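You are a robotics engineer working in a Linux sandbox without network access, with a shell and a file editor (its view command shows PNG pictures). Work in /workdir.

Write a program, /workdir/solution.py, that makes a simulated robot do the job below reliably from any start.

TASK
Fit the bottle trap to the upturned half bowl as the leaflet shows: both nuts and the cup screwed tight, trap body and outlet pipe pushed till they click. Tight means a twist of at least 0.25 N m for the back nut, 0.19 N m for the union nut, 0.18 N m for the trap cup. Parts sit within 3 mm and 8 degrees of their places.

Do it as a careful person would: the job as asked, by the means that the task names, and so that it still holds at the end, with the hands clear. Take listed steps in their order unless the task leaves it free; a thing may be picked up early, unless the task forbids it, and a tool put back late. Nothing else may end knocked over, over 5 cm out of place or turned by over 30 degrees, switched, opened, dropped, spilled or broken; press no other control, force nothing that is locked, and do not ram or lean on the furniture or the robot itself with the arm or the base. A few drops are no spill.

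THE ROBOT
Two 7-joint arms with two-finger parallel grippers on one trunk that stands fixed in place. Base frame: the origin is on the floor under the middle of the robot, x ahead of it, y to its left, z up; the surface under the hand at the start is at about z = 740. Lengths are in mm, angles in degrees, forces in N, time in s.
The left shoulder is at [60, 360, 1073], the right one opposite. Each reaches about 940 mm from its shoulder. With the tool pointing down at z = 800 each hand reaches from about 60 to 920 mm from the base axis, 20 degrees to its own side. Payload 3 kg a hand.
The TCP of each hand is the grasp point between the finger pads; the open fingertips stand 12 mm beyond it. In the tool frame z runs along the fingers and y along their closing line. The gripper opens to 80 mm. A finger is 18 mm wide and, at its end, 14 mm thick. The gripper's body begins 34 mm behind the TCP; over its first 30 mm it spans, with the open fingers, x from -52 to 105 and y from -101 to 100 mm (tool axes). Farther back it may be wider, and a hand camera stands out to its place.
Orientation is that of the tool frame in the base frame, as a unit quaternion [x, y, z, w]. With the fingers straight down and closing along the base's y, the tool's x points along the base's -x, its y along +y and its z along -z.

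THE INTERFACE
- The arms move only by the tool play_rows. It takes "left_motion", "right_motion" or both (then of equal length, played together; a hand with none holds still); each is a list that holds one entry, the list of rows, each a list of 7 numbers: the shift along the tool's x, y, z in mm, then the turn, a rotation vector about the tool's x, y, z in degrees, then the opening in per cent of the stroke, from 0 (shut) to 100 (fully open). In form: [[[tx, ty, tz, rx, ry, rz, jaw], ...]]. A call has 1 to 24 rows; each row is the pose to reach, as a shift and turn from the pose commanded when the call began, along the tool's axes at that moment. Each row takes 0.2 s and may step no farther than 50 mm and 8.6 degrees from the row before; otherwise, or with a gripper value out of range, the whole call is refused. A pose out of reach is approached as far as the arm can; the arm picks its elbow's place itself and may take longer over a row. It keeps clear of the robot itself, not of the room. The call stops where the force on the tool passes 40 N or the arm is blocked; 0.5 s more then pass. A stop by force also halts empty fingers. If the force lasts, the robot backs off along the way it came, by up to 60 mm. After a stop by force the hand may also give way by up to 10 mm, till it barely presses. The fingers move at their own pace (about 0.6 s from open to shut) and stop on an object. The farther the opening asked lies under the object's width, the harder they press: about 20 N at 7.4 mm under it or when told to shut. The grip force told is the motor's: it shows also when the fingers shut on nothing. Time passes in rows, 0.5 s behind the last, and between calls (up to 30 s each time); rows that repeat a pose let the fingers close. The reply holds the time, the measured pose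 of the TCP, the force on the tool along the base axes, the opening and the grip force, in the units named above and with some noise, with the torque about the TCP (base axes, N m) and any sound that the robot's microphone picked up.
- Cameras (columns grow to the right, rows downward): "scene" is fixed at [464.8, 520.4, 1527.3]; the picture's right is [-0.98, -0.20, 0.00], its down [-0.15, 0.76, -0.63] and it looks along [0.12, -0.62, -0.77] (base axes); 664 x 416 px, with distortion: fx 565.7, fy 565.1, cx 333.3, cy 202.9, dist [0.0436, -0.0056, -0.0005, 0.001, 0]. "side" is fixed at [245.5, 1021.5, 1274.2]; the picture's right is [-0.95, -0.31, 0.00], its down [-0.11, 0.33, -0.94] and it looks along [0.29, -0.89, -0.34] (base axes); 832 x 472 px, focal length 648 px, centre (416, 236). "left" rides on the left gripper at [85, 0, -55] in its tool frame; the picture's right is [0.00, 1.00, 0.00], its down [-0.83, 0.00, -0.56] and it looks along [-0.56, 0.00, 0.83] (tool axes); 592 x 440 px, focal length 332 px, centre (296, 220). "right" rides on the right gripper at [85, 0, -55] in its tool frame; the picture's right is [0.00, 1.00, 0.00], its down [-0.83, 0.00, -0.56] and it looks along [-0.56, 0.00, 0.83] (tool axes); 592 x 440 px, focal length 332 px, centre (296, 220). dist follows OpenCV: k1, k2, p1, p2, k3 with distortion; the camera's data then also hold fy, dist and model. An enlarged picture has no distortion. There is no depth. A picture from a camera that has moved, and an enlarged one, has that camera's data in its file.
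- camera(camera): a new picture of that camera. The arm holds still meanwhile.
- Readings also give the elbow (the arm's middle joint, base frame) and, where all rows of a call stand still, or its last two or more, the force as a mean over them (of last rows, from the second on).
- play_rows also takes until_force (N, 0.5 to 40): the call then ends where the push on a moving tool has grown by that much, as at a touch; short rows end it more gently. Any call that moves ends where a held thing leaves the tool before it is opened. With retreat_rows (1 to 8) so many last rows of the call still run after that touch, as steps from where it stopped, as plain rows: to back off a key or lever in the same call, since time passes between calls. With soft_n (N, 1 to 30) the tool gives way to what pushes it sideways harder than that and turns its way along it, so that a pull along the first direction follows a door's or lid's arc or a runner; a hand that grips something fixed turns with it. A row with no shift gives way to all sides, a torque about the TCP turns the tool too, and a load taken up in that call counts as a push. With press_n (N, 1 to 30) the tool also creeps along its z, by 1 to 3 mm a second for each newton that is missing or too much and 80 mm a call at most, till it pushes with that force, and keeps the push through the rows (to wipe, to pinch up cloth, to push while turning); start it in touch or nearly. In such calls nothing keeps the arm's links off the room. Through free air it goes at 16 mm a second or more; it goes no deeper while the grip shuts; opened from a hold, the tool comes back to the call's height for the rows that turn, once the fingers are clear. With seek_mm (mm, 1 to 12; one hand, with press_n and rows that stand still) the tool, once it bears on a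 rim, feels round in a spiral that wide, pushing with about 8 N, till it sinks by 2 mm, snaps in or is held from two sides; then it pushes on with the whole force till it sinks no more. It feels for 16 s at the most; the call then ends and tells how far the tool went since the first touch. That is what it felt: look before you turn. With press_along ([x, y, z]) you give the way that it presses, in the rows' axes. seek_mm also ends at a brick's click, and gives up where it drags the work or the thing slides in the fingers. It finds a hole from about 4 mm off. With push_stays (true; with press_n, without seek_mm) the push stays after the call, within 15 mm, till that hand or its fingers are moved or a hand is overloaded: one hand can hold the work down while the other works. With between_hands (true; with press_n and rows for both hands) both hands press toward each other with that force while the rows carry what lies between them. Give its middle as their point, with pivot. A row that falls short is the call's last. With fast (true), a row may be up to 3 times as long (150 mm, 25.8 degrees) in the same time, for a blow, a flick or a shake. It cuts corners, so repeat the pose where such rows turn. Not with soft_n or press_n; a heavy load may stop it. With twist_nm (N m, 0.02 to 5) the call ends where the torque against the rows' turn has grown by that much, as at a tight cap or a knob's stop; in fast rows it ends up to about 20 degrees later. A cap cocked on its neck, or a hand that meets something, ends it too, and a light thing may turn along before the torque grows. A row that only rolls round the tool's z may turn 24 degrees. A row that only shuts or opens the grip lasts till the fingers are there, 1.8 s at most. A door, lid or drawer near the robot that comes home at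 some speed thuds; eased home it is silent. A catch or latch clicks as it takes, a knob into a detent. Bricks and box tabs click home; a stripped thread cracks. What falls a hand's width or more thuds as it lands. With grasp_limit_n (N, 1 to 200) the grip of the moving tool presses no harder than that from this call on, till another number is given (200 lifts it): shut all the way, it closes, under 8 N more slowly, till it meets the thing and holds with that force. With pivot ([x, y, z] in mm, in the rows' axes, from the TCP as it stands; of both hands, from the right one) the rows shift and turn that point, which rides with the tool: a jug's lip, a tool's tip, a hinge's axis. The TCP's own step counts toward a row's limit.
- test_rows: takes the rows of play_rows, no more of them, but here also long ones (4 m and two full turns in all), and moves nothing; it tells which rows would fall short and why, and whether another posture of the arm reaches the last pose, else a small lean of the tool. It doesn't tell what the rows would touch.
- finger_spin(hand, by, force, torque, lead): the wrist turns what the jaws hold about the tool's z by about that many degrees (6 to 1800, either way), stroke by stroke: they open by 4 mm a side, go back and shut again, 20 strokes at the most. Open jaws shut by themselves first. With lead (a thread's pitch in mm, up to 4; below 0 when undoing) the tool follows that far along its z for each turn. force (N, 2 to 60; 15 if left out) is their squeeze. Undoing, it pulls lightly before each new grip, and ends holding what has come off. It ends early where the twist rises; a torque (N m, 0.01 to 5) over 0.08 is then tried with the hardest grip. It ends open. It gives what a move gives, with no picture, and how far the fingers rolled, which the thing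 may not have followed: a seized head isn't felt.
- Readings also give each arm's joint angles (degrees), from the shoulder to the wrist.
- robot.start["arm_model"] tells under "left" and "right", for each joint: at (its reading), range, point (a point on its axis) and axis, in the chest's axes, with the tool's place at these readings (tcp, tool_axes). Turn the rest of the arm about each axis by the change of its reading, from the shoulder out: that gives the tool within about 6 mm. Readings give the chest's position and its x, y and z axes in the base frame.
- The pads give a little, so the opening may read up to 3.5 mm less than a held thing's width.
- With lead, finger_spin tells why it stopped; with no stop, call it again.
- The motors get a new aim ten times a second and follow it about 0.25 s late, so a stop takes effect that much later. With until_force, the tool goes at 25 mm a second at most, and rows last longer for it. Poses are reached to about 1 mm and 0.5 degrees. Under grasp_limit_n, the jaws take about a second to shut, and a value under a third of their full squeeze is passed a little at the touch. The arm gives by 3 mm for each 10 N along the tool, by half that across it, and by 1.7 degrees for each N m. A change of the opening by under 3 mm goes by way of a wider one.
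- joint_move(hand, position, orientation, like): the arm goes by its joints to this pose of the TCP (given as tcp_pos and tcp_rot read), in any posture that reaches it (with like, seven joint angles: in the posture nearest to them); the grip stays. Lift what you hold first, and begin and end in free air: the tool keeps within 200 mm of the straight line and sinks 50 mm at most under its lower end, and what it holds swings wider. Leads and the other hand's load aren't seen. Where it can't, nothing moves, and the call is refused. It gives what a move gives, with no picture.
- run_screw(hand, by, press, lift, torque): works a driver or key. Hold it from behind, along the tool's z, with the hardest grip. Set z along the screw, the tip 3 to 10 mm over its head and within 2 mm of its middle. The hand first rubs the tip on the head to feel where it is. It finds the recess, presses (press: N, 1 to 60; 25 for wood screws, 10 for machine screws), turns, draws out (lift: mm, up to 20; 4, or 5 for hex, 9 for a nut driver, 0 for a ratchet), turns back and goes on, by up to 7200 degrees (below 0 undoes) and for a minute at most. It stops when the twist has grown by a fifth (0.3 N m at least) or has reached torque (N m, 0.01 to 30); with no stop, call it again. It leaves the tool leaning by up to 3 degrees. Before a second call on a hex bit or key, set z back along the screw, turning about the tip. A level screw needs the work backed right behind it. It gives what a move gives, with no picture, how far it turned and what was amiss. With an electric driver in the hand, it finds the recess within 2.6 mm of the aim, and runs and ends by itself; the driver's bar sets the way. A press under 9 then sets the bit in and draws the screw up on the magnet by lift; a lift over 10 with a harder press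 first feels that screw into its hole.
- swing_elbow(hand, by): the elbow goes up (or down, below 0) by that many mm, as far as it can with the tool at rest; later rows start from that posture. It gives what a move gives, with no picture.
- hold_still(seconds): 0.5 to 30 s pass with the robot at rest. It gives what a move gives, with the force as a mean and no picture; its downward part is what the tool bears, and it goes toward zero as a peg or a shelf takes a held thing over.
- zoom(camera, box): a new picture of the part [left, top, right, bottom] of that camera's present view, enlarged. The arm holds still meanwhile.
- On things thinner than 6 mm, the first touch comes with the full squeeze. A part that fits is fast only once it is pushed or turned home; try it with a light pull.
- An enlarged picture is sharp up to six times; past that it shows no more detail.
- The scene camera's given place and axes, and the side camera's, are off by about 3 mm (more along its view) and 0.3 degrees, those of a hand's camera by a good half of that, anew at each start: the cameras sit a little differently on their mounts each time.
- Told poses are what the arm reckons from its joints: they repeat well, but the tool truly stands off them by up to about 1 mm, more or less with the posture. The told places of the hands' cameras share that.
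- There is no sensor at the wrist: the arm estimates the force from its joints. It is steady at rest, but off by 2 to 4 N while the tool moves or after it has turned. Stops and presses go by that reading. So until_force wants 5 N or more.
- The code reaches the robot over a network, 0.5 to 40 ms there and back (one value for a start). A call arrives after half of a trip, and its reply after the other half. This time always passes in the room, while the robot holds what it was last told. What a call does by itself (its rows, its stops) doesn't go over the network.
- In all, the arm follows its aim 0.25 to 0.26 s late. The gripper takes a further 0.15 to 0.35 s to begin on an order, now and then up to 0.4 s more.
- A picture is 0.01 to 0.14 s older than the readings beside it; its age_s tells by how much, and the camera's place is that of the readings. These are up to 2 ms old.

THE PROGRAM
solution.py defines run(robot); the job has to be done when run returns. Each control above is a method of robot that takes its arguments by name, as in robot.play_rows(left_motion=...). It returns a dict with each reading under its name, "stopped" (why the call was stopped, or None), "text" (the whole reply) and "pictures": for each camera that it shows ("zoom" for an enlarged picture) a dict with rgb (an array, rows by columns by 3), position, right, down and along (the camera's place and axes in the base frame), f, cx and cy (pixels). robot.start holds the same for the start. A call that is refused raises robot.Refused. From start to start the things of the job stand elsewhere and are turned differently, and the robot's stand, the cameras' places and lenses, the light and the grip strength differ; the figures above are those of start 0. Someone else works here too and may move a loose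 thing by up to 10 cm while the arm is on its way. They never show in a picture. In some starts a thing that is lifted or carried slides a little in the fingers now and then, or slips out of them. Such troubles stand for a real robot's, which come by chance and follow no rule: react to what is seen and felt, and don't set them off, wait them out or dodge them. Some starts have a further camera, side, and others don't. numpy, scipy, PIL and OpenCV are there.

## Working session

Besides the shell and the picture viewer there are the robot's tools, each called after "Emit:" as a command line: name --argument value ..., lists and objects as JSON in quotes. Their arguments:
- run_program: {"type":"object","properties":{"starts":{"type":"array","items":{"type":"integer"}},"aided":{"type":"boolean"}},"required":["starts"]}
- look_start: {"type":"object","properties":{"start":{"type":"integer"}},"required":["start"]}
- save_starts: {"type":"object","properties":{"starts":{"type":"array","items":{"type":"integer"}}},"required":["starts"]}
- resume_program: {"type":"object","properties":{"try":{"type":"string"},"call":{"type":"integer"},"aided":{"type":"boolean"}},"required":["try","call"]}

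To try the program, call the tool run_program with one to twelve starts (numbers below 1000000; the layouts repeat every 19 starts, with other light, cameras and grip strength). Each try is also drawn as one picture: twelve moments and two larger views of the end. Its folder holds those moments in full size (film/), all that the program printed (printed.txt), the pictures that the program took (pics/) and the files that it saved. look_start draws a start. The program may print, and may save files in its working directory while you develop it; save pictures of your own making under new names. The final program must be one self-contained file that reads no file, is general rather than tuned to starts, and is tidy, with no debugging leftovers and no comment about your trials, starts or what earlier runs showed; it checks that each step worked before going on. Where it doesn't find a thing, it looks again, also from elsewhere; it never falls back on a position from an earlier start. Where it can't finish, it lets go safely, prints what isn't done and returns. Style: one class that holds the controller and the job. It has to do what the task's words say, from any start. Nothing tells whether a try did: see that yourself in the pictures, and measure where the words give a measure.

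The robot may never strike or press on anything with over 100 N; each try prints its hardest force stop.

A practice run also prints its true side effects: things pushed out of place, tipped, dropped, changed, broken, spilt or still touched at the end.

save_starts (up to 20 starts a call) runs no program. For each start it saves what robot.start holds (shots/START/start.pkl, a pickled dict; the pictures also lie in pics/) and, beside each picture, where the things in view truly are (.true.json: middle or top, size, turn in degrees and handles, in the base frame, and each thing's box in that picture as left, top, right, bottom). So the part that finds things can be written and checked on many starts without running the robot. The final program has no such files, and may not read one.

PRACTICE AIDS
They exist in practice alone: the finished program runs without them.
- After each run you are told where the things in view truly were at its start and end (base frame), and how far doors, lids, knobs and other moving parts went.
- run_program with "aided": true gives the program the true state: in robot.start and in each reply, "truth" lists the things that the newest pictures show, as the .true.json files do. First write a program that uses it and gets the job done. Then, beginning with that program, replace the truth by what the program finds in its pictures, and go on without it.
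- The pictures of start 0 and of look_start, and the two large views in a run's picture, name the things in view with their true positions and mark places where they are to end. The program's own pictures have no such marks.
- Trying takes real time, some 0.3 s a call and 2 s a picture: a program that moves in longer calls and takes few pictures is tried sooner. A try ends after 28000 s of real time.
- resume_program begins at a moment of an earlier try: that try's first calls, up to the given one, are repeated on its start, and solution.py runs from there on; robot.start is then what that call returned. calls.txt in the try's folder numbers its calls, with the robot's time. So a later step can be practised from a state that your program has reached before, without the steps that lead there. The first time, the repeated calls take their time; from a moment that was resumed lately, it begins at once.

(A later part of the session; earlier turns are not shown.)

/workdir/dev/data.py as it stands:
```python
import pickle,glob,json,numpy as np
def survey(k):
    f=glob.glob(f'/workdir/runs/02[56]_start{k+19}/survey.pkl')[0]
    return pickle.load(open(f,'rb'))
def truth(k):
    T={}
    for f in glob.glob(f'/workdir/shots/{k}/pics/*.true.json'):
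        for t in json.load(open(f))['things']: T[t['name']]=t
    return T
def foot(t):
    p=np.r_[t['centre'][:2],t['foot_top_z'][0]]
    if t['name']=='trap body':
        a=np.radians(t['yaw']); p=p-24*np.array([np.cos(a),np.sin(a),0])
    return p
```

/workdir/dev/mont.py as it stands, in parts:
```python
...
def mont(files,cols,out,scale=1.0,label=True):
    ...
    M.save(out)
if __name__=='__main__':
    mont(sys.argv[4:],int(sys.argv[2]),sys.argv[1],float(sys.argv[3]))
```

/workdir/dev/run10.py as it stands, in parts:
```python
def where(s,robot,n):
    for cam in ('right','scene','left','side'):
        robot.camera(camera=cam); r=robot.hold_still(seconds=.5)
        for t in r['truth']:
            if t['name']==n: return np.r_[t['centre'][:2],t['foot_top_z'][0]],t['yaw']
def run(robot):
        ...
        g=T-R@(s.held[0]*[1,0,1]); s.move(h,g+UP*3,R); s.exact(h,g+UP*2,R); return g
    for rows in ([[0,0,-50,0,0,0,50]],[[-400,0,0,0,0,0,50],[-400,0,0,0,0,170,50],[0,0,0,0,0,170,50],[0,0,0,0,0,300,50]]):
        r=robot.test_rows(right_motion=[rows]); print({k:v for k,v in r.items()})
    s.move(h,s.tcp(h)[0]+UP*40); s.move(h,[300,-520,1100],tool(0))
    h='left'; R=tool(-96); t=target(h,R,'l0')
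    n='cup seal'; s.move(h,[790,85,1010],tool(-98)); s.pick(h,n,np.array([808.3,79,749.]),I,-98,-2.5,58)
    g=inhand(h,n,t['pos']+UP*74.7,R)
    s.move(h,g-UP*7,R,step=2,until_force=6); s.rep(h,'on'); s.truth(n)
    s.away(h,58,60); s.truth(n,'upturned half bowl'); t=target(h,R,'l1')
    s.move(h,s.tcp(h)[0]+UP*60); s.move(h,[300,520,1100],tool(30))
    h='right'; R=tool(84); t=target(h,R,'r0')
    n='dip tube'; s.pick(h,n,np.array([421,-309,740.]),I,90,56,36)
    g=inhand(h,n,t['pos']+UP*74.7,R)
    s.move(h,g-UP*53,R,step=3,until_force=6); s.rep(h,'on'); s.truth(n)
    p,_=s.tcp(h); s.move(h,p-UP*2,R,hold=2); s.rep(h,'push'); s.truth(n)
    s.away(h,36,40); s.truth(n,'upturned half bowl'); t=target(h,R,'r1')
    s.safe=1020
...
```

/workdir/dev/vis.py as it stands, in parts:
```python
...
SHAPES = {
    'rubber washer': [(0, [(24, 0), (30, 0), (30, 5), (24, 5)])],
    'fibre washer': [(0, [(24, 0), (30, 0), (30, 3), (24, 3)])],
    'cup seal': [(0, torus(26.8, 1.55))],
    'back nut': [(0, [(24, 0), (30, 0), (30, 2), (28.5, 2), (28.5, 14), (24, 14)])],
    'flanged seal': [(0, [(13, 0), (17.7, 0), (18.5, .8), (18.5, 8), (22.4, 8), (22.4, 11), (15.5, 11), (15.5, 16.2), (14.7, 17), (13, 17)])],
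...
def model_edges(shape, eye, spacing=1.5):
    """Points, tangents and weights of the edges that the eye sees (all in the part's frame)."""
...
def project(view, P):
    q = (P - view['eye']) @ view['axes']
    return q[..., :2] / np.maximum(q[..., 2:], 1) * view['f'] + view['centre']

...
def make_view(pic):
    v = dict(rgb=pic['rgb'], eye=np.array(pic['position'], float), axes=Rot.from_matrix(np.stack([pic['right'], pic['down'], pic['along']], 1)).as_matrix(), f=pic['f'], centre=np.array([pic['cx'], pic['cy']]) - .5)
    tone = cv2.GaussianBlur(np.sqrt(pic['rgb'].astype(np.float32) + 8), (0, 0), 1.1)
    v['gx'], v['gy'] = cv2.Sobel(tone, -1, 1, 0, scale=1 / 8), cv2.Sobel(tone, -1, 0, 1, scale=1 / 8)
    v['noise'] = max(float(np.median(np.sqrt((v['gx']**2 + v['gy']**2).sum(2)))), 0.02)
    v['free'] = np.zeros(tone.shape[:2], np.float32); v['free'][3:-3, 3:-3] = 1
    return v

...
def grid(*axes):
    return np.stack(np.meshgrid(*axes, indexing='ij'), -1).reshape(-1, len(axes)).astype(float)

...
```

View /tmp/m.jpg

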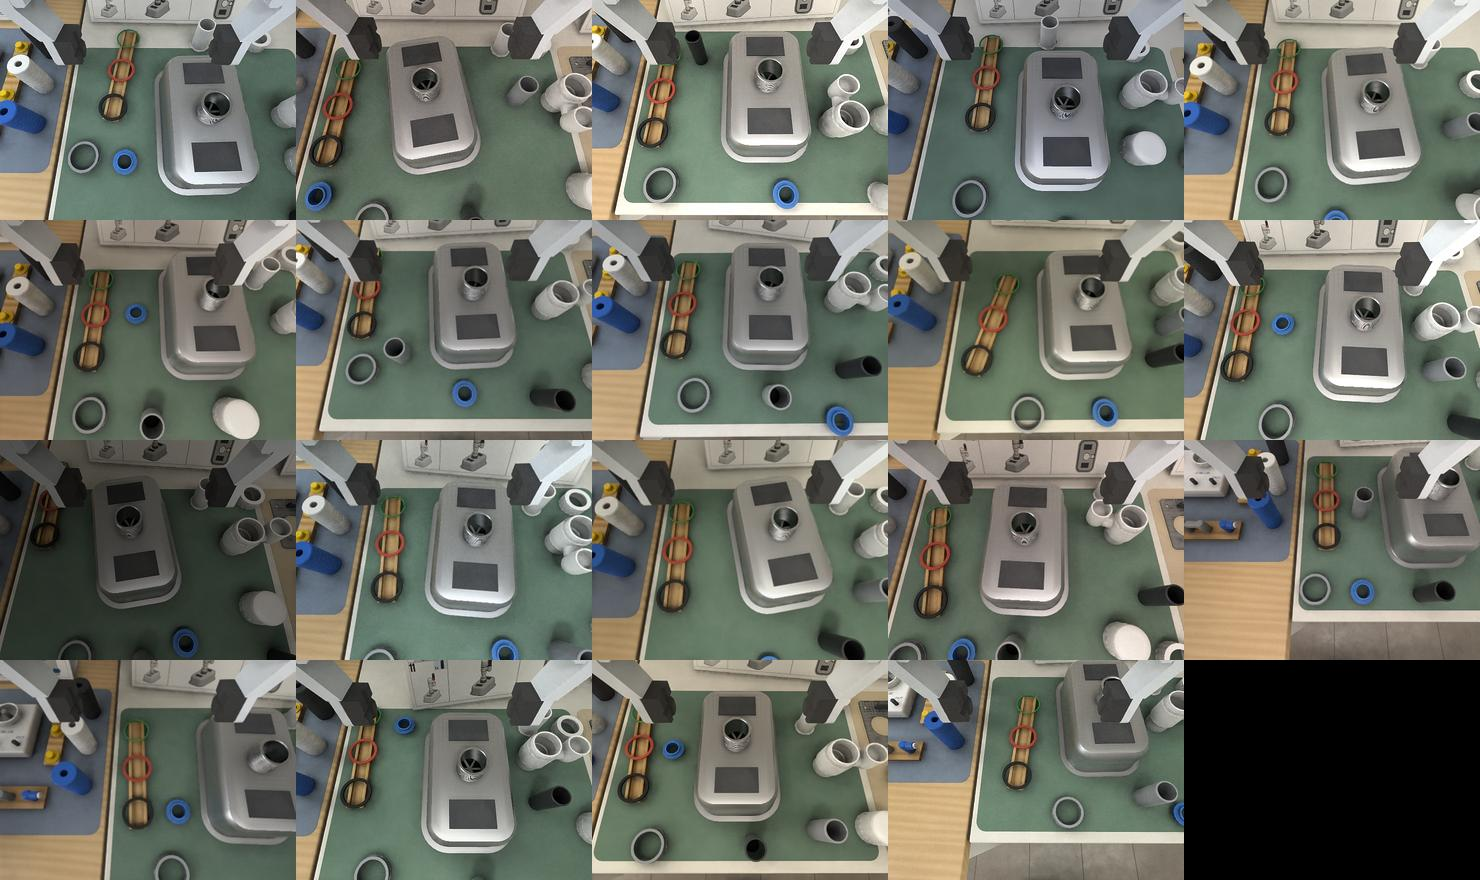

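```bash
cd /workdir && cat > dev/det.py <<'E'
import sys,time; sys.path.insert(0,'/workdir/dev')
from data import *; from vis import *
np.set_printoptions(suppress=True,precision=2,linewidth=200)
_V=pickle.load(open('/tmp/views.pkl','rb'))
def load(k):
    out=[]
    for v in _V[k]:
        v=dict(v); tone = cv2.GaussianBlur(np.sqrt(v['rgb'].astype(np.float32) + 8), (0, 0), 1.1); v['tone']=tone
        v['gx'], v['gy'] = cv2.Sobel(tone, -1, 1, 0, scale=1 / 8), cv2.Sobel(tone, -1, 0, 1, scale=1 / 8); out.append(v)
    return out
def plan(v,image,z,box,cell):
    """The picture laid on the plane at height z: rows run along x, columns along y."""
    K=np.array([[v['f'],0,v['centre'][0]],[0,v['f'],v['centre'][1]],[0,0,1]])
    H=K@v['axes'].T@np.stack([[0,cell,0],[cell,0,0],np.r_[box[0],z]-v['eye']],1)
    size=((np.array(box[1])-box[0])/cell).astype(int)
    return cv2.warpPerspective(image,H,(int(size[1]),int(size[0])),flags=cv2.INTER_LINEAR|cv2.WARP_INVERSE_MAP)
def edge_plan(views,z,box,cell=1.):
    total=0; count=0
    for v in views:
        tone=plan(v,v['tone'],z,box,cell); free=cv2.erode(plan(v,v['free'],z,box,cell),np.ones((3,3)))
        gx,gy=cv2.Sobel(tone,-1,0,1,scale=1/8),cv2.Sobel(tone,-1,1,0,scale=1/8)
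        one=np.ones((1,3),np.float32)
        a,b=cv2.transform(gx*gx-gy*gy,one),2*cv2.transform(gx*gy,one)
        m=cv2.magnitude(a,b)
        w=(m>=.5*cv2.dilate(m,np.ones((3,3))))*free/(m+(4*v['noise'])**2)
        total=total+np.dstack([a*w,b*w]); count=count+free
    return total/(count[...,None]+.7),count
def ring_scores(shape,planes,cell=1.):
    P,T,W=model_edges(shape[:1],np.array([0,0,1e4]),.7); keep=W>.9; P,T=P[keep],T[keep]
    a=2*np.arctan2(T[:,0],-T[:,1]); score=0; n=int(35/cell)
    for z in np.unique(P[:,2].round()):
        s=P[:,2].round()==z; K=np.zeros((2*n+1,2*n+1,2),np.float32)
        np.add.at(K,tuple((P[s,:2]/cell+n).round().astype(int).T),np.stack([np.cos(a[s]),np.sin(a[s])],1))
        F=planes(z); score=score+sum(cv2.filter2D(F[...,c],-1,cv2.GaussianBlur(K[...,c],(0,0),.7)) for c in(0,1))
    return score/len(P)
def peaks(score,n,gap):
    i,j=np.nonzero((score==cv2.dilate(score,np.ones((gap,gap))))&(score>0)); o=np.argsort(-score[i,j])[:n]
    return np.stack([i[o],j[o]],1),score[i[o],j[o]]
BOX=((330,-540),(960,360))
if __name__=='__main__':
  for n in SHAPES:
    P,T,W=model_edges(SHAPES[n][:1],np.array([0,0,1e4]),.7); print(n,sorted({(round(float(np.hypot(*p[:2])),1),float(p[2].round(1)),float(w)) for p,w in zip(P,W)}))
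  for k in map(int,sys.argv[1:]):
    V=load(k); Tr=truth(k); cache={}; t0=time.time(); line=''
    for n in SHAPES:
        f=foot(Tr[n if n!='waste' else 'upturned half bowl'])+[0,0,70*(n=='waste')]
        def planes(z):
            z=round(f[2]+z)
            if z not in cache: cache[z]=edge_plan(V,z,BOX)[0]
            return cache[z]
        s=ring_scores(SHAPES[n],planes); ij,val=peaks(s,6,15); d=np.linalg.norm(ij+BOX[0]-f[:2],axis=1); r=int(d.argmin())
        line+=f" {n[:3]}{n[-3:]} {r if d[r]<4 else 'X'}:{val[r]:.2f}/{np.delete(val,r).max():.2f}"
    print(k,line,round(time.time()-t0,1))
E
python dev/det.py $(seq 0 18)
```

```text
rubber washer [(24.0, 0.0, 1.0), (24.0, 5.0, 1.0), (30.0, 5.0, 1.0)]
fibre washer [(24.0, 0.0, 1.0), (24.0, 3.0, 1.0), (30.0, 3.0, 1.0)]
cup seal [(25.3, 1.1, 1.0), (28.3, 2.0, 1.0)]
back nut [(23.9, 0.0, 1.0), (23.9, 14.0, 1.0), (28.4, 14.0, 1.0), (30.0, 3.0, 1.0)]
flanged seal [(13.0, 0.0, 1.0), (13.0, 16.9, 1.0), (14.6, 16.9, 0.3), (15.5, 16.0, 1.0), (22.4, 11.0, 1.0)]
flanged tailpiece [(16.0, 0.0, 1.0), (16.0, 62.0, 1.0), (18.2, 62.0, 0.3), (19.0, 61.2, 1.0), (22.4, 2.0, 1.0)]
union nut [(19.5, 17.8, 1.0), (19.5, 21.2, 1.0), (28.1, 21.2, 1.0)]
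trap body [(19.4, 0.0, 1.0), (19.4, 24.0, 0.3), (21.9, 60.3, 1.0), (21.9, 74.7, 1.0), (25.1, 74.7, 1.0), (28.5, 62.3, 1.0)]
dip tube [(15.0, 0.0, 1.0), (15.0, 68.0, 1.0), (17.2, 68.0, 0.3), (18.0, 67.2, 1.0)]
trap cup [(27.3, 44.0, 0.3), (28.4, 40.2, 1.0), (29.2, 14.0, 1.0)]
outlet pipe [(13.5, 0.0, 1.0), (13.5, 75.0, 1.0), (15.2, 75.0, 0.3), (16.0, 74.2, 1.0)]
waste [(19.0, 0.0, 1.0), (19.0, 35.1, 0.3), (19.9, 36.0, 0.3), (22.6, 36.0, 0.3), (23.5, 35.1, 1.0)]
0  rubher 2:0.38/0.41 fibher 0:0.47/0.42 cupeal 0:0.42/0.42 bacnut 0:0.45/0.29 flaeal 0:0.42/0.23 flaece 0:0.28/0.22 uninut 0:0.56/0.27 traody 0:0.35/0.20 dipube 0:0.30/0.26 tracup 0:0.36/0.32 outipe 0:0.28/0.25 wasste 1:0.21/0.23 13.5
1  rubher 2:0.37/0.38 fibher 0:0.46/0.39 cupeal 2:0.30/0.39 bacnut 0:0.37/0.30 flaeal 0:0.39/0.21 flaece 0:0.32/0.20 uninut 0:0.54/0.25 traody 0:0.35/0.18 dipube 0:0.36/0.24 tracup 0:0.32/0.29 outipe 0:0.33/0.23 wasste 0:0.19/0.17 13.0
2  rubher 1:0.37/0.40 fibher 0:0.45/0.43 cupeal 2:0.32/0.42 bacnut 0:0.41/0.29 flaeal 0:0.43/0.22 flaece 0:0.35/0.20 uninut 0:0.59/0.26 traody 0:0.34/0.18 dipube 0:0.33/0.28 tracup 0:0.35/0.30 outipe 0:0.39/0.23 wasste 0:0.24/0.19 12.8
3  rubher 2:0.39/0.41 fibher 0:0.50/0.41 cupeal 0:0.43/0.41 bacnut 0:0.44/0.31 flaeal 0:0.40/0.25 flaece 0:0.27/0.22 uninut 0:0.57/0.30 traody 0:0.36/0.19 dipube 0:0.34/0.26 tracup 0:0.40/0.35 outipe 0:0.29/0.24 wasste 0:0.24/0.19 12.4
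4  rubher 2:0.39/0.42 fibher 0:0.50/0.45 cupeal 1:0.38/0.42 bacnut 0:0.43/0.28 flaeal 0:0.40/0.24 flaece 0:0.35/0.21 uninut 0:0.62/0.29 traody 0:0.35/0.19 dipube 0:0.39/0.22 tracup 1:0.33/0.33 outipe 0:0.31/0.23 wasste 1:0.21/0.21 12.4
5  rubher 2:0.41/0.43 fibher 0:0.50/0.43 cupeal 2:0.36/0.39 bacnut 0:0.45/0.28 flaeal 0:0.44/0.26 flaece 0:0.35/0.22 uninut 0:0.53/0.29 traody 0:0.32/0.19 dipube 0:0.40/0.23 tracup 1:0.35/0.38 outipe 0:0.29/0.22 wasste 0:0.23/0.22 12.8
6  rubher 1:0.39/0.45 fibher 1:0.46/0.49 cupeal 2:0.33/0.43 bacnut 0:0.46/0.29 flaeal 0:0.43/0.23 flaece 0:0.38/0.22 uninut 0:0.54/0.27 traody 0:0.35/0.17 dipube 0:0.36/0.26 tracup 0:0.35/0.33 outipe 0:0.39/0.21 wasste 0:0.19/0.18 12.0
7  rubher 1:0.38/0.43 fibher 0:0.49/0.43 cupeal 3:0.34/0.43 bacnut 0:0.45/0.30 flaeal 0:0.40/0.26 flaece 0:0.31/0.25 uninut 0:0.60/0.27 traody 0:0.32/0.19 dipube 0:0.36/0.26 tracup 1:0.30/0.35 outipe 0:0.42/0.25 wasste 2:0.18/0.19 12.0
8  rubher 2:0.39/0.42 fibher 0:0.50/0.46 cupeal 2:0.35/0.41 bacnut 0:0.43/0.29 flaeal 0:0.39/0.27 flaece 0:0.28/0.21 uninut 0:0.54/0.27 traody 0:0.33/0.20 dipube 0:0.39/0.30 tracup 0:0.40/0.30 outipe 0:0.34/0.25 wasste 0:0.24/0.18 12.1
9  rubher 0:0.39/0.39 fibher 0:0.48/0.39 cupeal 2:0.33/0.39 bacnut 0:0.43/0.29 flaeal 0:0.45/0.22 flaece 0:0.36/0.22 uninut 0:0.55/0.28 traody 0:0.35/0.19 dipube 0:0.39/0.24 tracup 0:0.35/0.32 outipe 0:0.32/0.21 wasste 0:0.24/0.19 11.4
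10  rubher 2:0.38/0.40 fibher 0:0.48/0.41 cupeal 1:0.39/0.40 bacnut 0:0.41/0.31 flaeal 0:0.44/0.22 flaece 0:0.41/0.23 uninut 0:0.62/0.29 traody 0:0.37/0.18 dipube 0:0.37/0.27 tracup 0:0.38/0.31 outipe 0:0.31/0.22 wasste 0:0.22/0.18 10.1
11  rubher 2:0.37/0.40 fibher 0:0.48/0.40 cupeal 3:0.31/0.39 bacnut 0:0.36/0.30 flaeal 0:0.39/0.24 flaece 0:0.34/0.24 uninut 0:0.63/0.24 traody 0:0.36/0.20 dipube 0:0.36/0.28 tracup 0:0.42/0.30 outipe 0:0.34/0.23 wasste 1:0.21/0.24 11.0
12  rubher 1:0.37/0.39 fibher 0:0.49/0.39 cupeal 2:0.35/0.37 bacnut 0:0.35/0.28 flaeal 0:0.38/0.26 flaece 0:0.36/0.20 uninut 0:0.56/0.25 traody 0:0.31/0.19 dipube 0:0.38/0.28 tracup 0:0.38/0.27 outipe 0:0.35/0.22 wasste 1:0.22/0.23 10.8
13  rubher 2:0.39/0.43 fibher 0:0.49/0.41 cupeal 2:0.32/0.38 bacnut 0:0.41/0.31 flaeal 0:0.39/0.21 flaece 0:0.29/0.22 uninut 0:0.46/0.26 traody 0:0.33/0.19 dipube 0:0.39/0.28 tracup 0:0.38/0.34 outipe 0:0.40/0.21 wasste 2:0.18/0.20 10.4
14  rubher 1:0.38/0.44 fibher 0:0.44/0.42 cupeal 3:0.28/0.42 bacnut 0:0.45/0.28 flaeal 0:0.43/0.27 flaece 0:0.25/0.19 uninut 0:0.61/0.26 traody 0:0.30/0.16 dipube 0:0.35/0.28 tracup 0:0.34/0.32 outipe 0:0.41/0.25 wasste X:0.16/0.16 11.3
15  rubher 2:0.38/0.45 fibher 0:0.47/0.44 cupeal 2:0.32/0.37 bacnut 0:0.44/0.29 flaeal 0:0.41/0.31 flaece 0:0.30/0.22 uninut 0:0.58/0.26 traody 0:0.36/0.17 dipube 0:0.33/0.31 tracup 0:0.39/0.34 outipe 0:0.31/0.25 wasste 4:0.17/0.20 10.6
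16  rubher 1:0.41/0.41 fibher 0:0.49/0.40 cupeal 1:0.37/0.38 bacnut 0:0.43/0.31 flaeal 0:0.44/0.22 flaece 0:0.34/0.20 uninut 0:0.60/0.29 traody 0:0.34/0.19 dipube 0:0.31/0.26 tracup 0:0.38/0.34 outipe 0:0.35/0.23 wasste 0:0.22/0.17 10.9
17  rubher 2:0.42/0.45 fibher 0:0.49/0.45 cupeal 2:0.33/0.40 bacnut 0:0.46/0.31 flaeal 0:0.43/0.26 flaece 0:0.36/0.25 uninut 0:0.55/0.29 traody 0:0.36/0.18 dipube 0:0.36/0.26 tracup 1:0.30/0.35 outipe 0:0.37/0.27 wasste 0:0.19/0.17 10.7
18  rubher 2:0.35/0.39 fibher 0:0.46/0.41 cupeal 2:0.33/0.43 bacnut 0:0.41/0.28 flaeal 0:0.42/0.25 flaece 0:0.33/0.20 uninut 0:0.51/0.27 traody 0:0.30/0.15 dipube 0:0.36/0.26 tracup 0:0.33/0.29 outipe 0:0.37/0.21 wasste X:0.17/0.19 11.1
```

```bash
cd /workdir && cat > /tmp/a.py <<'E'
import sys; sys.path.insert(0,'/workdir/dev')
from det import *; from mont import mont; from PIL import Image
ims=[]
for k,z in ((2,810),(2,741),(3,810),(3,846)):
    V=load(k); t=truth(k)['upturned half bowl']; c=np.array(t['centre'][:2]); box=(c-[150,100],c+[150,100])
    st=np.stack([np.where(plan(v,v['free'],z,box,.5)[...,None]>.99,plan(v,v['rgb'],z,box,.5),np.nan) for v in V])
    im=np.nan_to_num(np.nanmedian(st,0)).astype(np.uint8); print(t['yaw'])
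    for x in range(0,600,100): cv2.line(im,(0,x),(8,x),(255,0,0)); cv2.line(im,(x,0),(x,8),(255,0,0))
    ims.append(Image.fromarray(im))
mont(ims,4,'/tmp/m.jpg',1)
E
python /tmp/a.py 2>/dev/null
```

```text
-90.0
-90.0
-90.0
-90.0
```

View /tmp/m.jpg

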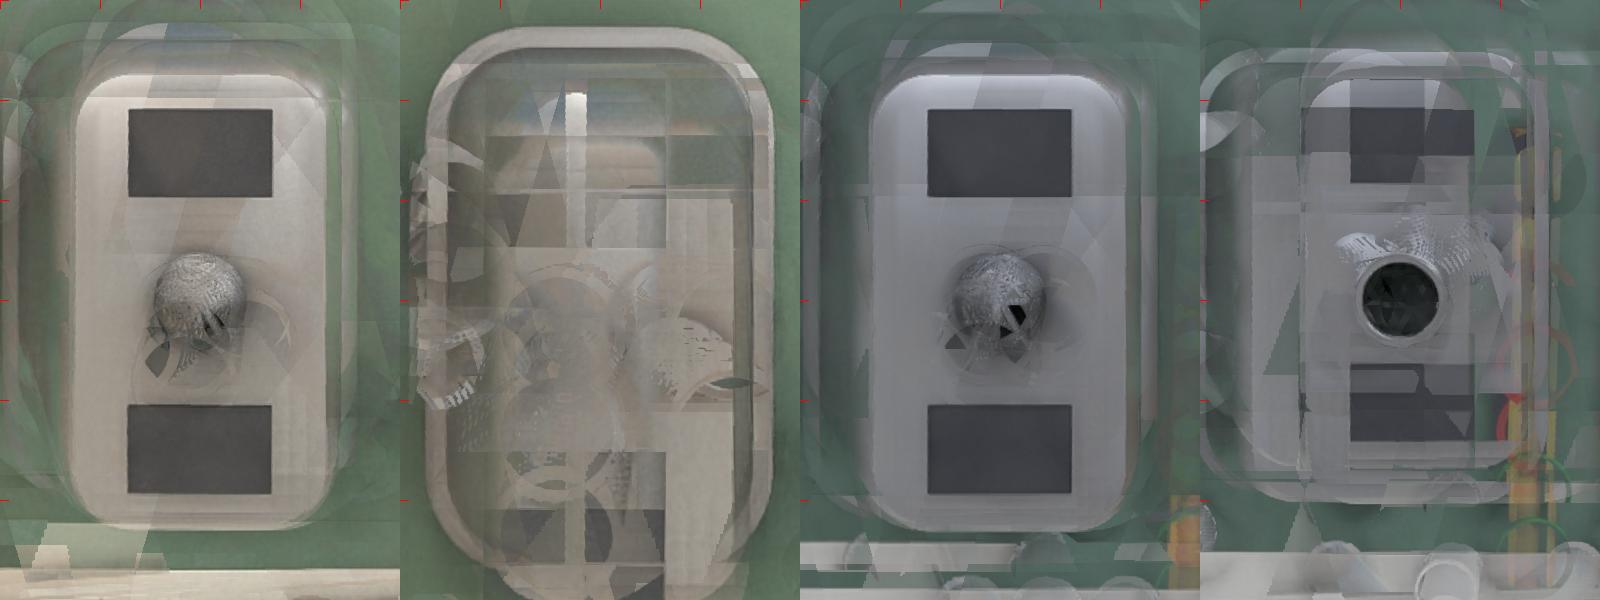

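```bash
cd /workdir && cat > dev/hm.py <<'E'
import sys; sys.path.insert(0,'/workdir/dev')
from det import *; from mont import mont; from PIL import Image
import itertools
BOX=((300,-600),(1040,480))
def heights(V,cell=2.):
    best=0; zs=np.arange(740,960,3.); out=[]
    pairs=[(i,j,(V[j]['eye']-V[i]['eye'])[:2]) for i,j in itertools.combinations(range(len(V)),2)]
    pairs=[(i,j,d/np.linalg.norm(d)) for i,j,d in pairs if 50<np.linalg.norm(d)<250]
    one=np.ones((1,3),np.float32)
    tones=[cv2.GaussianBlur(v['tone'],(0,0),.7) for v in V]
    for z in zs:
        G=[];F=[]
        for v,t in zip(V,tones):
            tone=plan(v,t,z,BOX,cell); free=cv2.erode(plan(v,v['free'],z,BOX,cell),np.ones((3,3)))
            gx,gy=cv2.Sobel(tone,-1,0,1,scale=1/8),cv2.Sobel(tone,-1,1,0,scale=1/8)
            w=(free/np.sqrt(cv2.blur(cv2.transform(gx*gx+gy*gy,one),(5,5))+(4*v['noise'])**2))[...,None]
            G.append((gx*w,gy*w)); F.append(free)
        num=0;den=0
        for i,j,d in pairs:
            a,b=(cv2.addWeighted(G[k][0],d[0],G[k][1],d[1],0) for k in(i,j))
            num=num+cv2.transform(a*b,one); den=den+cv2.transform(a*a+b*b,one)*F[i]*F[j]/2
        out.append(cv2.blur(num,(7,7))/(cv2.blur(den,(7,7))+.4))
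    return zs,np.array(out)
if __name__=='__main__':
    ims=[]
    for k in map(int,sys.argv[1:]):
        t0=time.time(); zs,C=heights(load(k)); print(time.time()-t0); np.save(f'/tmp/C{k}.npy',C)
        for th in (.5,.62):
            H=np.where(C.max(0)>th,zs[C.argmax(0)],0)
            im=cv2.applyColorMap(np.clip((H-740)/160*255,0,255).astype(np.uint8),cv2.COLORMAP_TURBO)[...,::-1]*(H>0)[...,None]
            ims.append(Image.fromarray(im[::-1,::-1].copy()))
    mont(ims,2,'/tmp/m.png',1.3)
E
python dev/hm.py 8 4
```

```text
22.330250024795532
22.52144193649292
```

View /tmp/m.png

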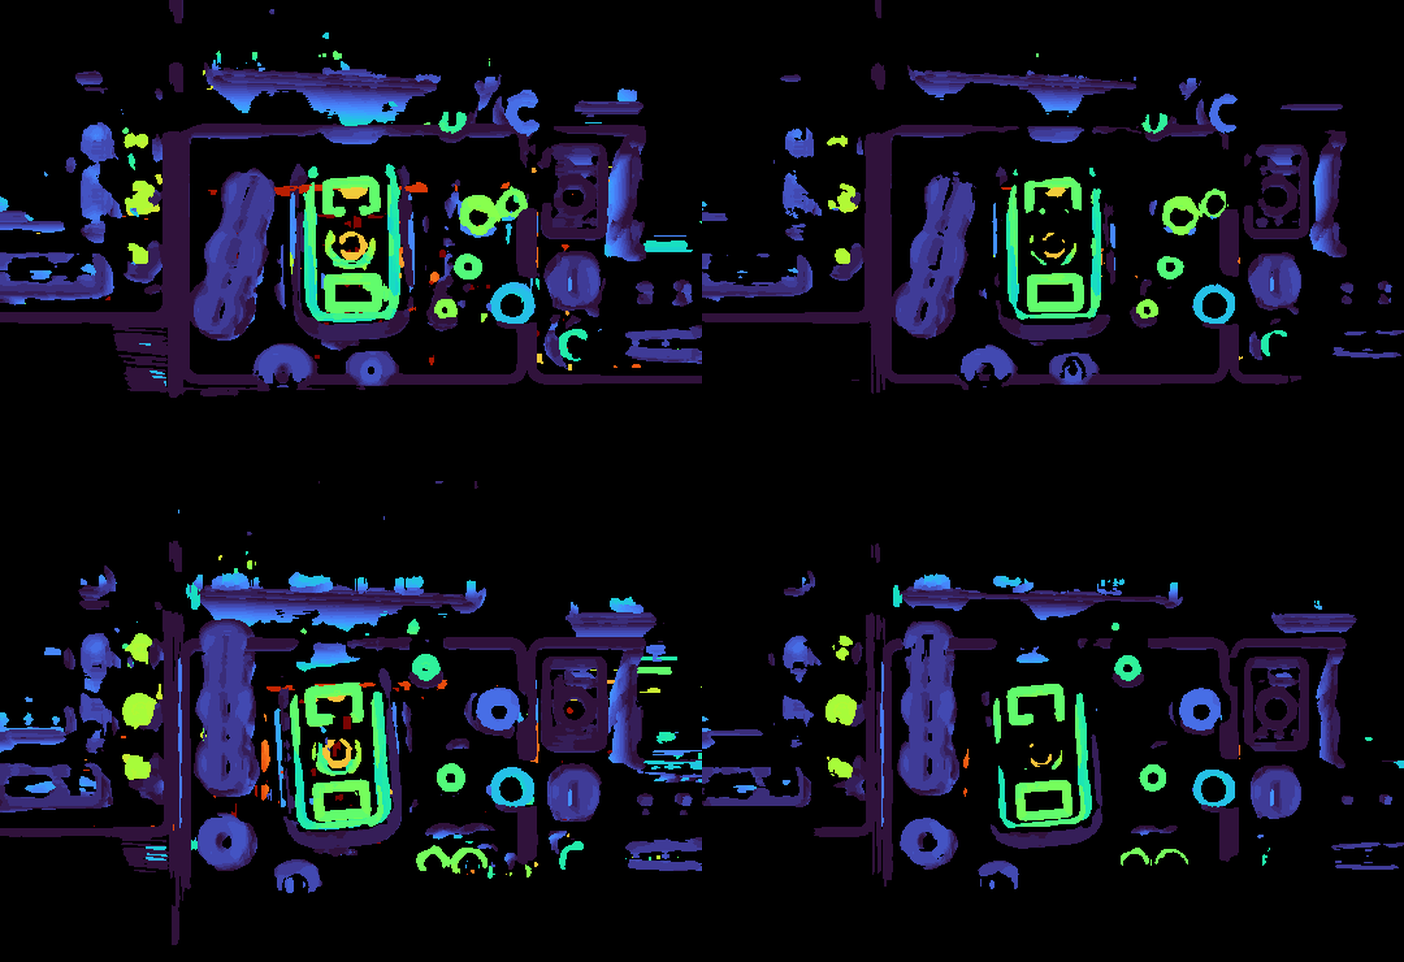

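```bash
cd /workdir && cat > dev/hm2.py <<'E'
import sys; sys.path.insert(0,'/workdir/dev')
from det import *; from mont import mont; from PIL import Image
import itertools
BOX=((300,-600),(1100,480)); TABLE=740.
def lay(v,image,origin,down,right,size):
    K=np.array([[v['f'],0,v['centre'][0]],[0,v['f'],v['centre'][1]],[0,0,1]])
    H=K@v['axes'].T@np.stack([right,down,origin-v['eye']],1)
    return cv2.warpPerspective(image,H,size,flags=cv2.INTER_LINEAR|cv2.WARP_INVERSE_MAP)
def pair_points(a,b,cell=1.25,n=720,span=128):
    base=b['eye']-a['eye']; B=np.linalg.norm(base[:2]); u=np.r_[base[:2],0]/B; w=np.array([u[1],-u[0],0])
    ax=a['axes'][:,2]; mid=a['eye']+ax*(TABLE-a['eye'][2])/ax[2]
    origin=mid-(u*(n/2+span/2)+w*n/2)*cell; size=(n+span,n)
    A,Bm=(lay(v,np.clip(v['tone']*15,0,255).astype(np.uint8),origin,w*cell,u*cell,size) for v in(a,b))
    FA,FB=(cv2.erode(lay(v,v['free'],origin,w*cell,u*cell,size),np.ones((7,7)))>.99 for v in(a,b))
    sg=cv2.StereoSGBM_create(-8,span,5,P1=300,P2=2400,disp12MaxDiff=1,preFilterCap=15,uniquenessRatio=15,speckleWindowSize=80,speckleRange=1,mode=cv2.STEREO_SGBM_MODE_SGBM_3WAY)
    d=sg.compute(A,Bm)/16.
    g=np.abs(cv2.Sobel(A,cv2.CV_32F,1,0,scale=1/8)).max(2)
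    i,j=np.nonzero(FA&(d>-8)&(g>15*2*a['noise'])); d=d[i,j]
    ok=FB[i,np.clip((j-d).round().astype(int),0,size[0]-1)]; i,j,d=i[ok],j[ok],d[ok]*cell
    on=origin+(np.outer(i,w)+np.outer(j,u))*cell
    return on+(a['eye']-on)*(d/(d+B))[:,None]
from scipy import ndimage
def heights(V,cell=4.):
    shape=(*((np.array(BOX[1])-BOX[0])/cell).astype(int),70); votes=np.zeros(shape,np.uint8); hits=np.zeros(shape,bool)
    for a,b in itertools.combinations(V,2):
        if a['hand']==b['hand'] and 40<np.linalg.norm(a['eye']-b['eye'])<230:
            q=((pair_points(a,b)-[*BOX[0],TABLE-2])/cell).astype(int); q=q[((q>=0)&(q<shape)).all(1)]
            h=np.zeros(shape,bool); h[tuple(q.T)]=1; hits|=h; votes+=ndimage.binary_dilation(h)
    return [((hits&(votes>=n))*(TABLE+cell*np.arange(70))).max(2) for n in(2,3)]
if __name__=='__main__':
    ims=[]
    for k in map(int,sys.argv[1:]):
        t0=time.time()
        for H in heights(load(k)):
            im=cv2.applyColorMap(np.clip((H-740)/160*255,0,255).astype(np.uint8),cv2.COLORMAP_TURBO)[...,::-1]*(H>0)[...,None]
            ims.append(Image.fromarray(im[::-1,::-1].copy()).resize((675,500),0))
        print(time.time()-t0)
    mont(ims,2,'/tmp/m.png',1)
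E
python dev/hm2.py 8 4
```

```text
7.950661659240723
7.143564939498901
```

View /tmp/m.png

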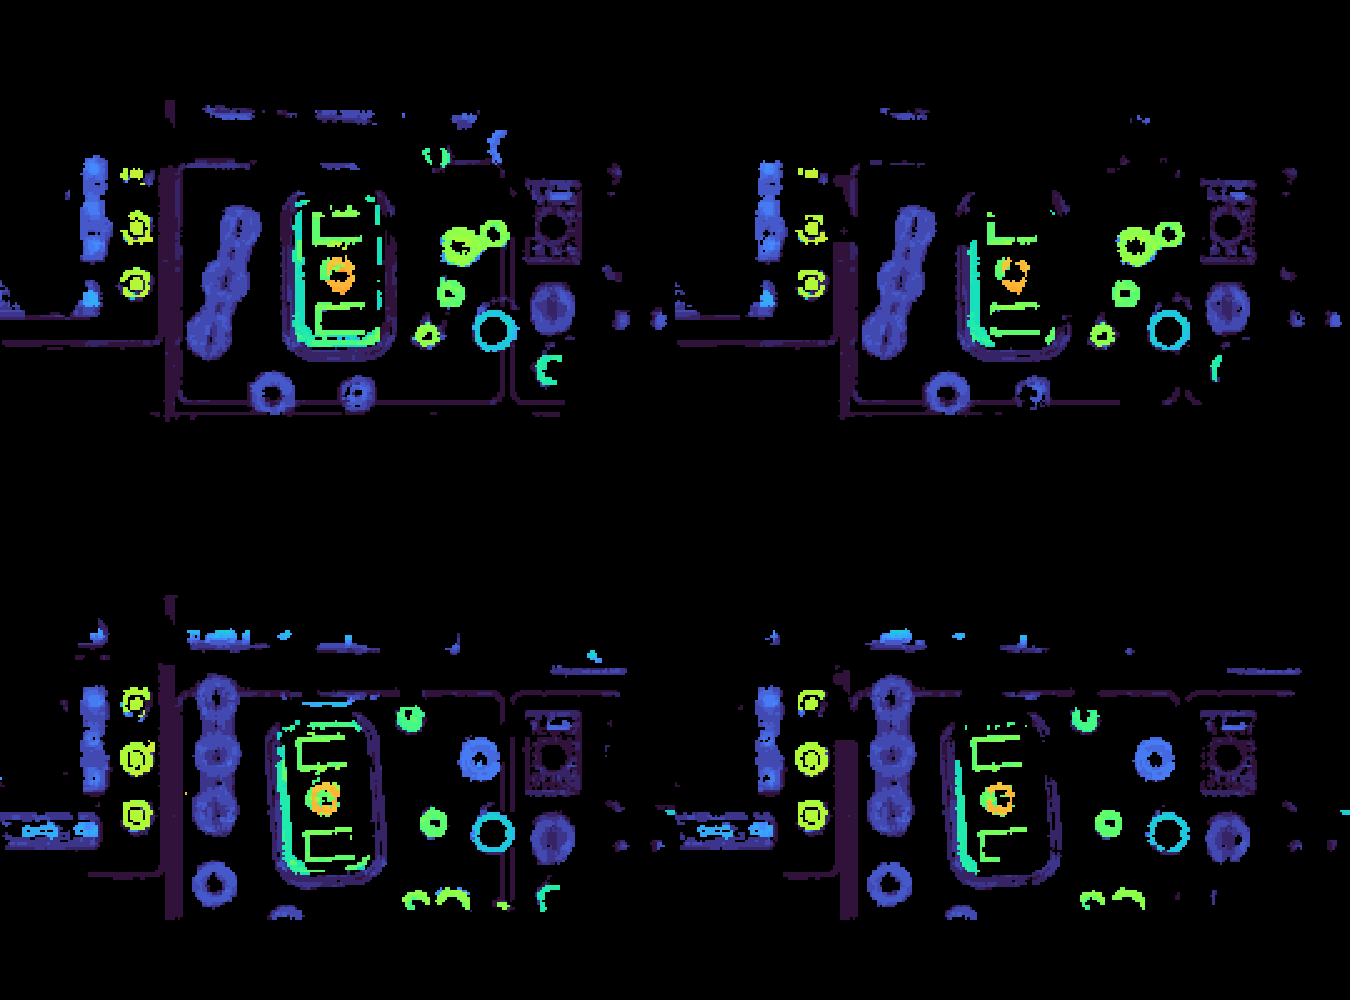

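```bash
cd /workdir && cat > /tmp/a.py <<'E'
import sys; sys.path.insert(0,'/workdir/dev')
from data import *; from vis import *; from mont import mont; from PIL import Image
np.set_printoptions(suppress=True,precision=3,linewidth=200)
for k in (0,3,7,10):
    for s in survey(k)[2::6]:
        p,R=s['tcp']; v=make_view(s['pic']); print(k,R.T@(v['eye']-p),(R.T@v['axes'])[:,2],(R.T@v['axes'])[:,0],v['f'],v['centre'])
BOXES=[((-10,10),(40,55),(-8,12)),((-10,10),(-55,-40),(-8,12)),((-28,28),(-103,103),(-100,-34)),((-53,-28),(-35,35),(-95,-55)),((28,113),(-25,25),(-100,-50)),((-45,45),(-45,45),(-210,-100))]
ims=[]
for k in (2,9,13,16,5,17):
    st=pickle.load(open(f'shots/{k}/start.pkl','rb'))
    for cam,h in (('scene','right'),):
        pic=st['pictures'][cam]; v=make_view(pic); p=np.array(st[h+'_tcp_pos']); R=Rot.from_quat(st[h+'_tcp_rot']).as_matrix()
        c=project(v,p+[0,0,70]); im=cv2.resize(pic['rgb'],None,fx=2,fy=2,interpolation=cv2.INTER_CUBIC)
        for b in BOXES:
            uv=(project(v,p+grid(*b)@R.T)+.5)*2
            for i in range(8):
                for m in(1,2,4):
                    if not i&m: cv2.line(im,tuple(uv[i].astype(int)),tuple(uv[i|m].astype(int)),(255,0,255),1,cv2.LINE_AA)
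        x,y=(c*2).astype(int); ims.append(Image.fromarray(im).crop((x-250,y-200,x+250,y+200)))
mont(ims,3,'/tmp/m.jpg')
E
python /tmp/a.py
```

```text
0 [ 84.328  -0.106 -54.77 ] [-0.562  0.001  0.827] [-0.001  1.    -0.002] 332.3 [295.5 219.5]
0 [ 84.671   1.707 -54.896] [-0.562  0.001  0.827] [-0.     1.    -0.001] 332.3 [295.5 219.5]
3 [ 84.566  -0.247 -54.498] [-0.563 -0.001  0.827] [-0.002  1.     0.   ] 332.3 [295.5 219.5]
3 [ 83.793   1.43  -54.704] [-0.563 -0.001  0.827] [-0.001  1.     0.001] 332.3 [295.5 219.5]
7 [ 84.548  -0.516 -54.815] [-0.563 -0.001  0.826] [-0.001  1.     0.   ] 332.3 [295.5 219.5]
7 [ 83.938   1.414 -54.869] [-0.562 -0.002  0.827] [-0.001  1.     0.002] 332.3 [295.5 219.5]
10 [ 84.591  -0.445 -54.594] [-0.562  0.     0.827] [-0.     1.    -0.001] 332.3 [295.5 219.5]
10 [ 83.213   0.28  -55.119] [-0.563 -0.     0.826] [0.001 1.    0.001] 332.3 [295.5 219.5]
```

View /tmp/m.jpg

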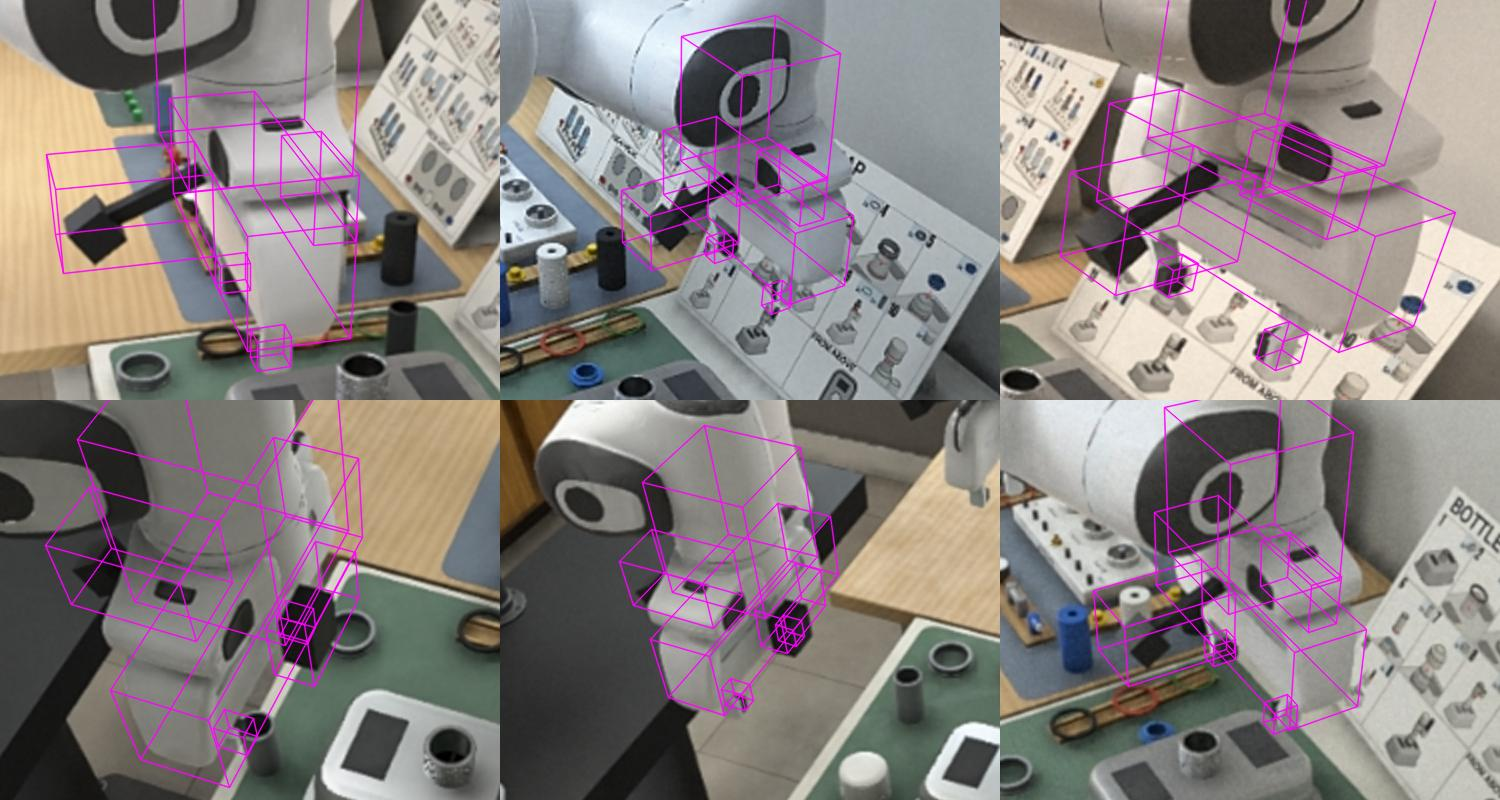

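```bash
cd /workdir && cat > /tmp/a.py <<'E'
import sys; sys.path.insert(0,'/workdir/dev')
from data import *; from vis import *
np.set_printoptions(suppress=True,precision=2,linewidth=200)
for k in (0,7,10):
    st=pickle.load(open(f'shots/{k}/start.pkl','rb'))
    for h in('left','right'):
        v=make_view(st['pictures'][h]); R=Rot.from_quat(st[h+'_tcp_rot']).as_matrix(); print('start',R.T@(v['eye']-st[h+'_tcp_pos']))
for s in survey(7):
    p,R=s['tcp']; v=make_view(s['pic']); print(p,v['eye']-R@[85,0,-55]-p, s['pic'].get('age_s'))
print(survey(7)[0]['pic'].keys(), list(st.keys()))
E
python /tmp/a.py; head -c 1500 runs/025_start19/calls.txt
```

```text
start [ 85.   -0.5 -54.3]
start [ 83.9   0.3 -54.9]
start [ 85.6  -0.1 -54.9]
start [ 84.31  -1.06 -54.63]
start [ 84.7   0.3 -54.5]
start [ 86.6    0.05 -54.7 ]
[ 469.5   29.9 1000.3] [ 0.49 -0.26 -0.4 ] 0.03
[580.5  30.  999.8] [ 0.05 -0.16 -0.57] 0.044
[ 689.7   29.9 1000. ] [ 0.39 -0.51 -0.3 ] 0.054
[690.7 220.5 999.3] [ 0.14 -0.75 -0.23] 0.033
[579.7 219.6 999.6] [ 0.39 -0.18 -0.2 ] 0.047
[ 469.9  219.9 1000. ] [ 0.36 -0.21 -0.44] 0.048
[ 469.9 -369.6 1000. ] [ 1.01  1.19 -0.31] 0.054
[ 580.  -370.4 1000.7] [ 0.94  1.34 -0.46] 0.044
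[ 690.  -370.4  999.4] [ 0.99  1.42 -0.4 ] 0.035
[ 690.2 -159.6  999.4] [ 1.09  1.06 -0.1 ] 0.046
[ 579.4 -160.7  999.7] [ 0.79  1.16 -0.4 ] 0.037
[ 470.2 -160.9 1000.1] [ 0.86  1.36 -0.44] 0.051
dict_keys(['position', 'right', 'down', 'along', 'f', 'cx', 'cy', 'age_s', 'rgb']) ['stopped', 'text', 'time', 'left_tcp_pos', 'left_tcp_rot', 'left_force', 'left_wrist_torque', 'left_width', 'left_gripper_force', 'left_joint angles', 'left_elbow', 'right_tcp_pos', 'right_tcp_rot', 'right_force', 'right_wrist_torque', 'right_width', 'right_gripper_force', 'right_joint angles', 'right_elbow', 'chest position', 'chest axes', 'pictures', 'arm_model']
1 2.4 s play_rows
2 4.3 s play_rows
3 4.3 s camera
4 5.9 s play_rows
5 5.9 s camera
6 7.5 s play_rows
7 7.5 s camera
8 9.5 s play_rows
9 9.5 s camera
10 11.0 s play_rows
11 11.1 s camera
12 12.6 s play_rows
13 12.7 s camera
14 15.0 s play_rows
15 17.3 s play_rows
16 17.3 s camera
17 18.9 s play_rows
18 18.9 s camera
19 20.4 s play_rows
20 20.5 s camera
21 22.6 s play_rows
22 22.6 s camera
23 24.2 s play_rows
24 24.2 s camera
25 25.8 s play_rows
26 25.8 s camera
```

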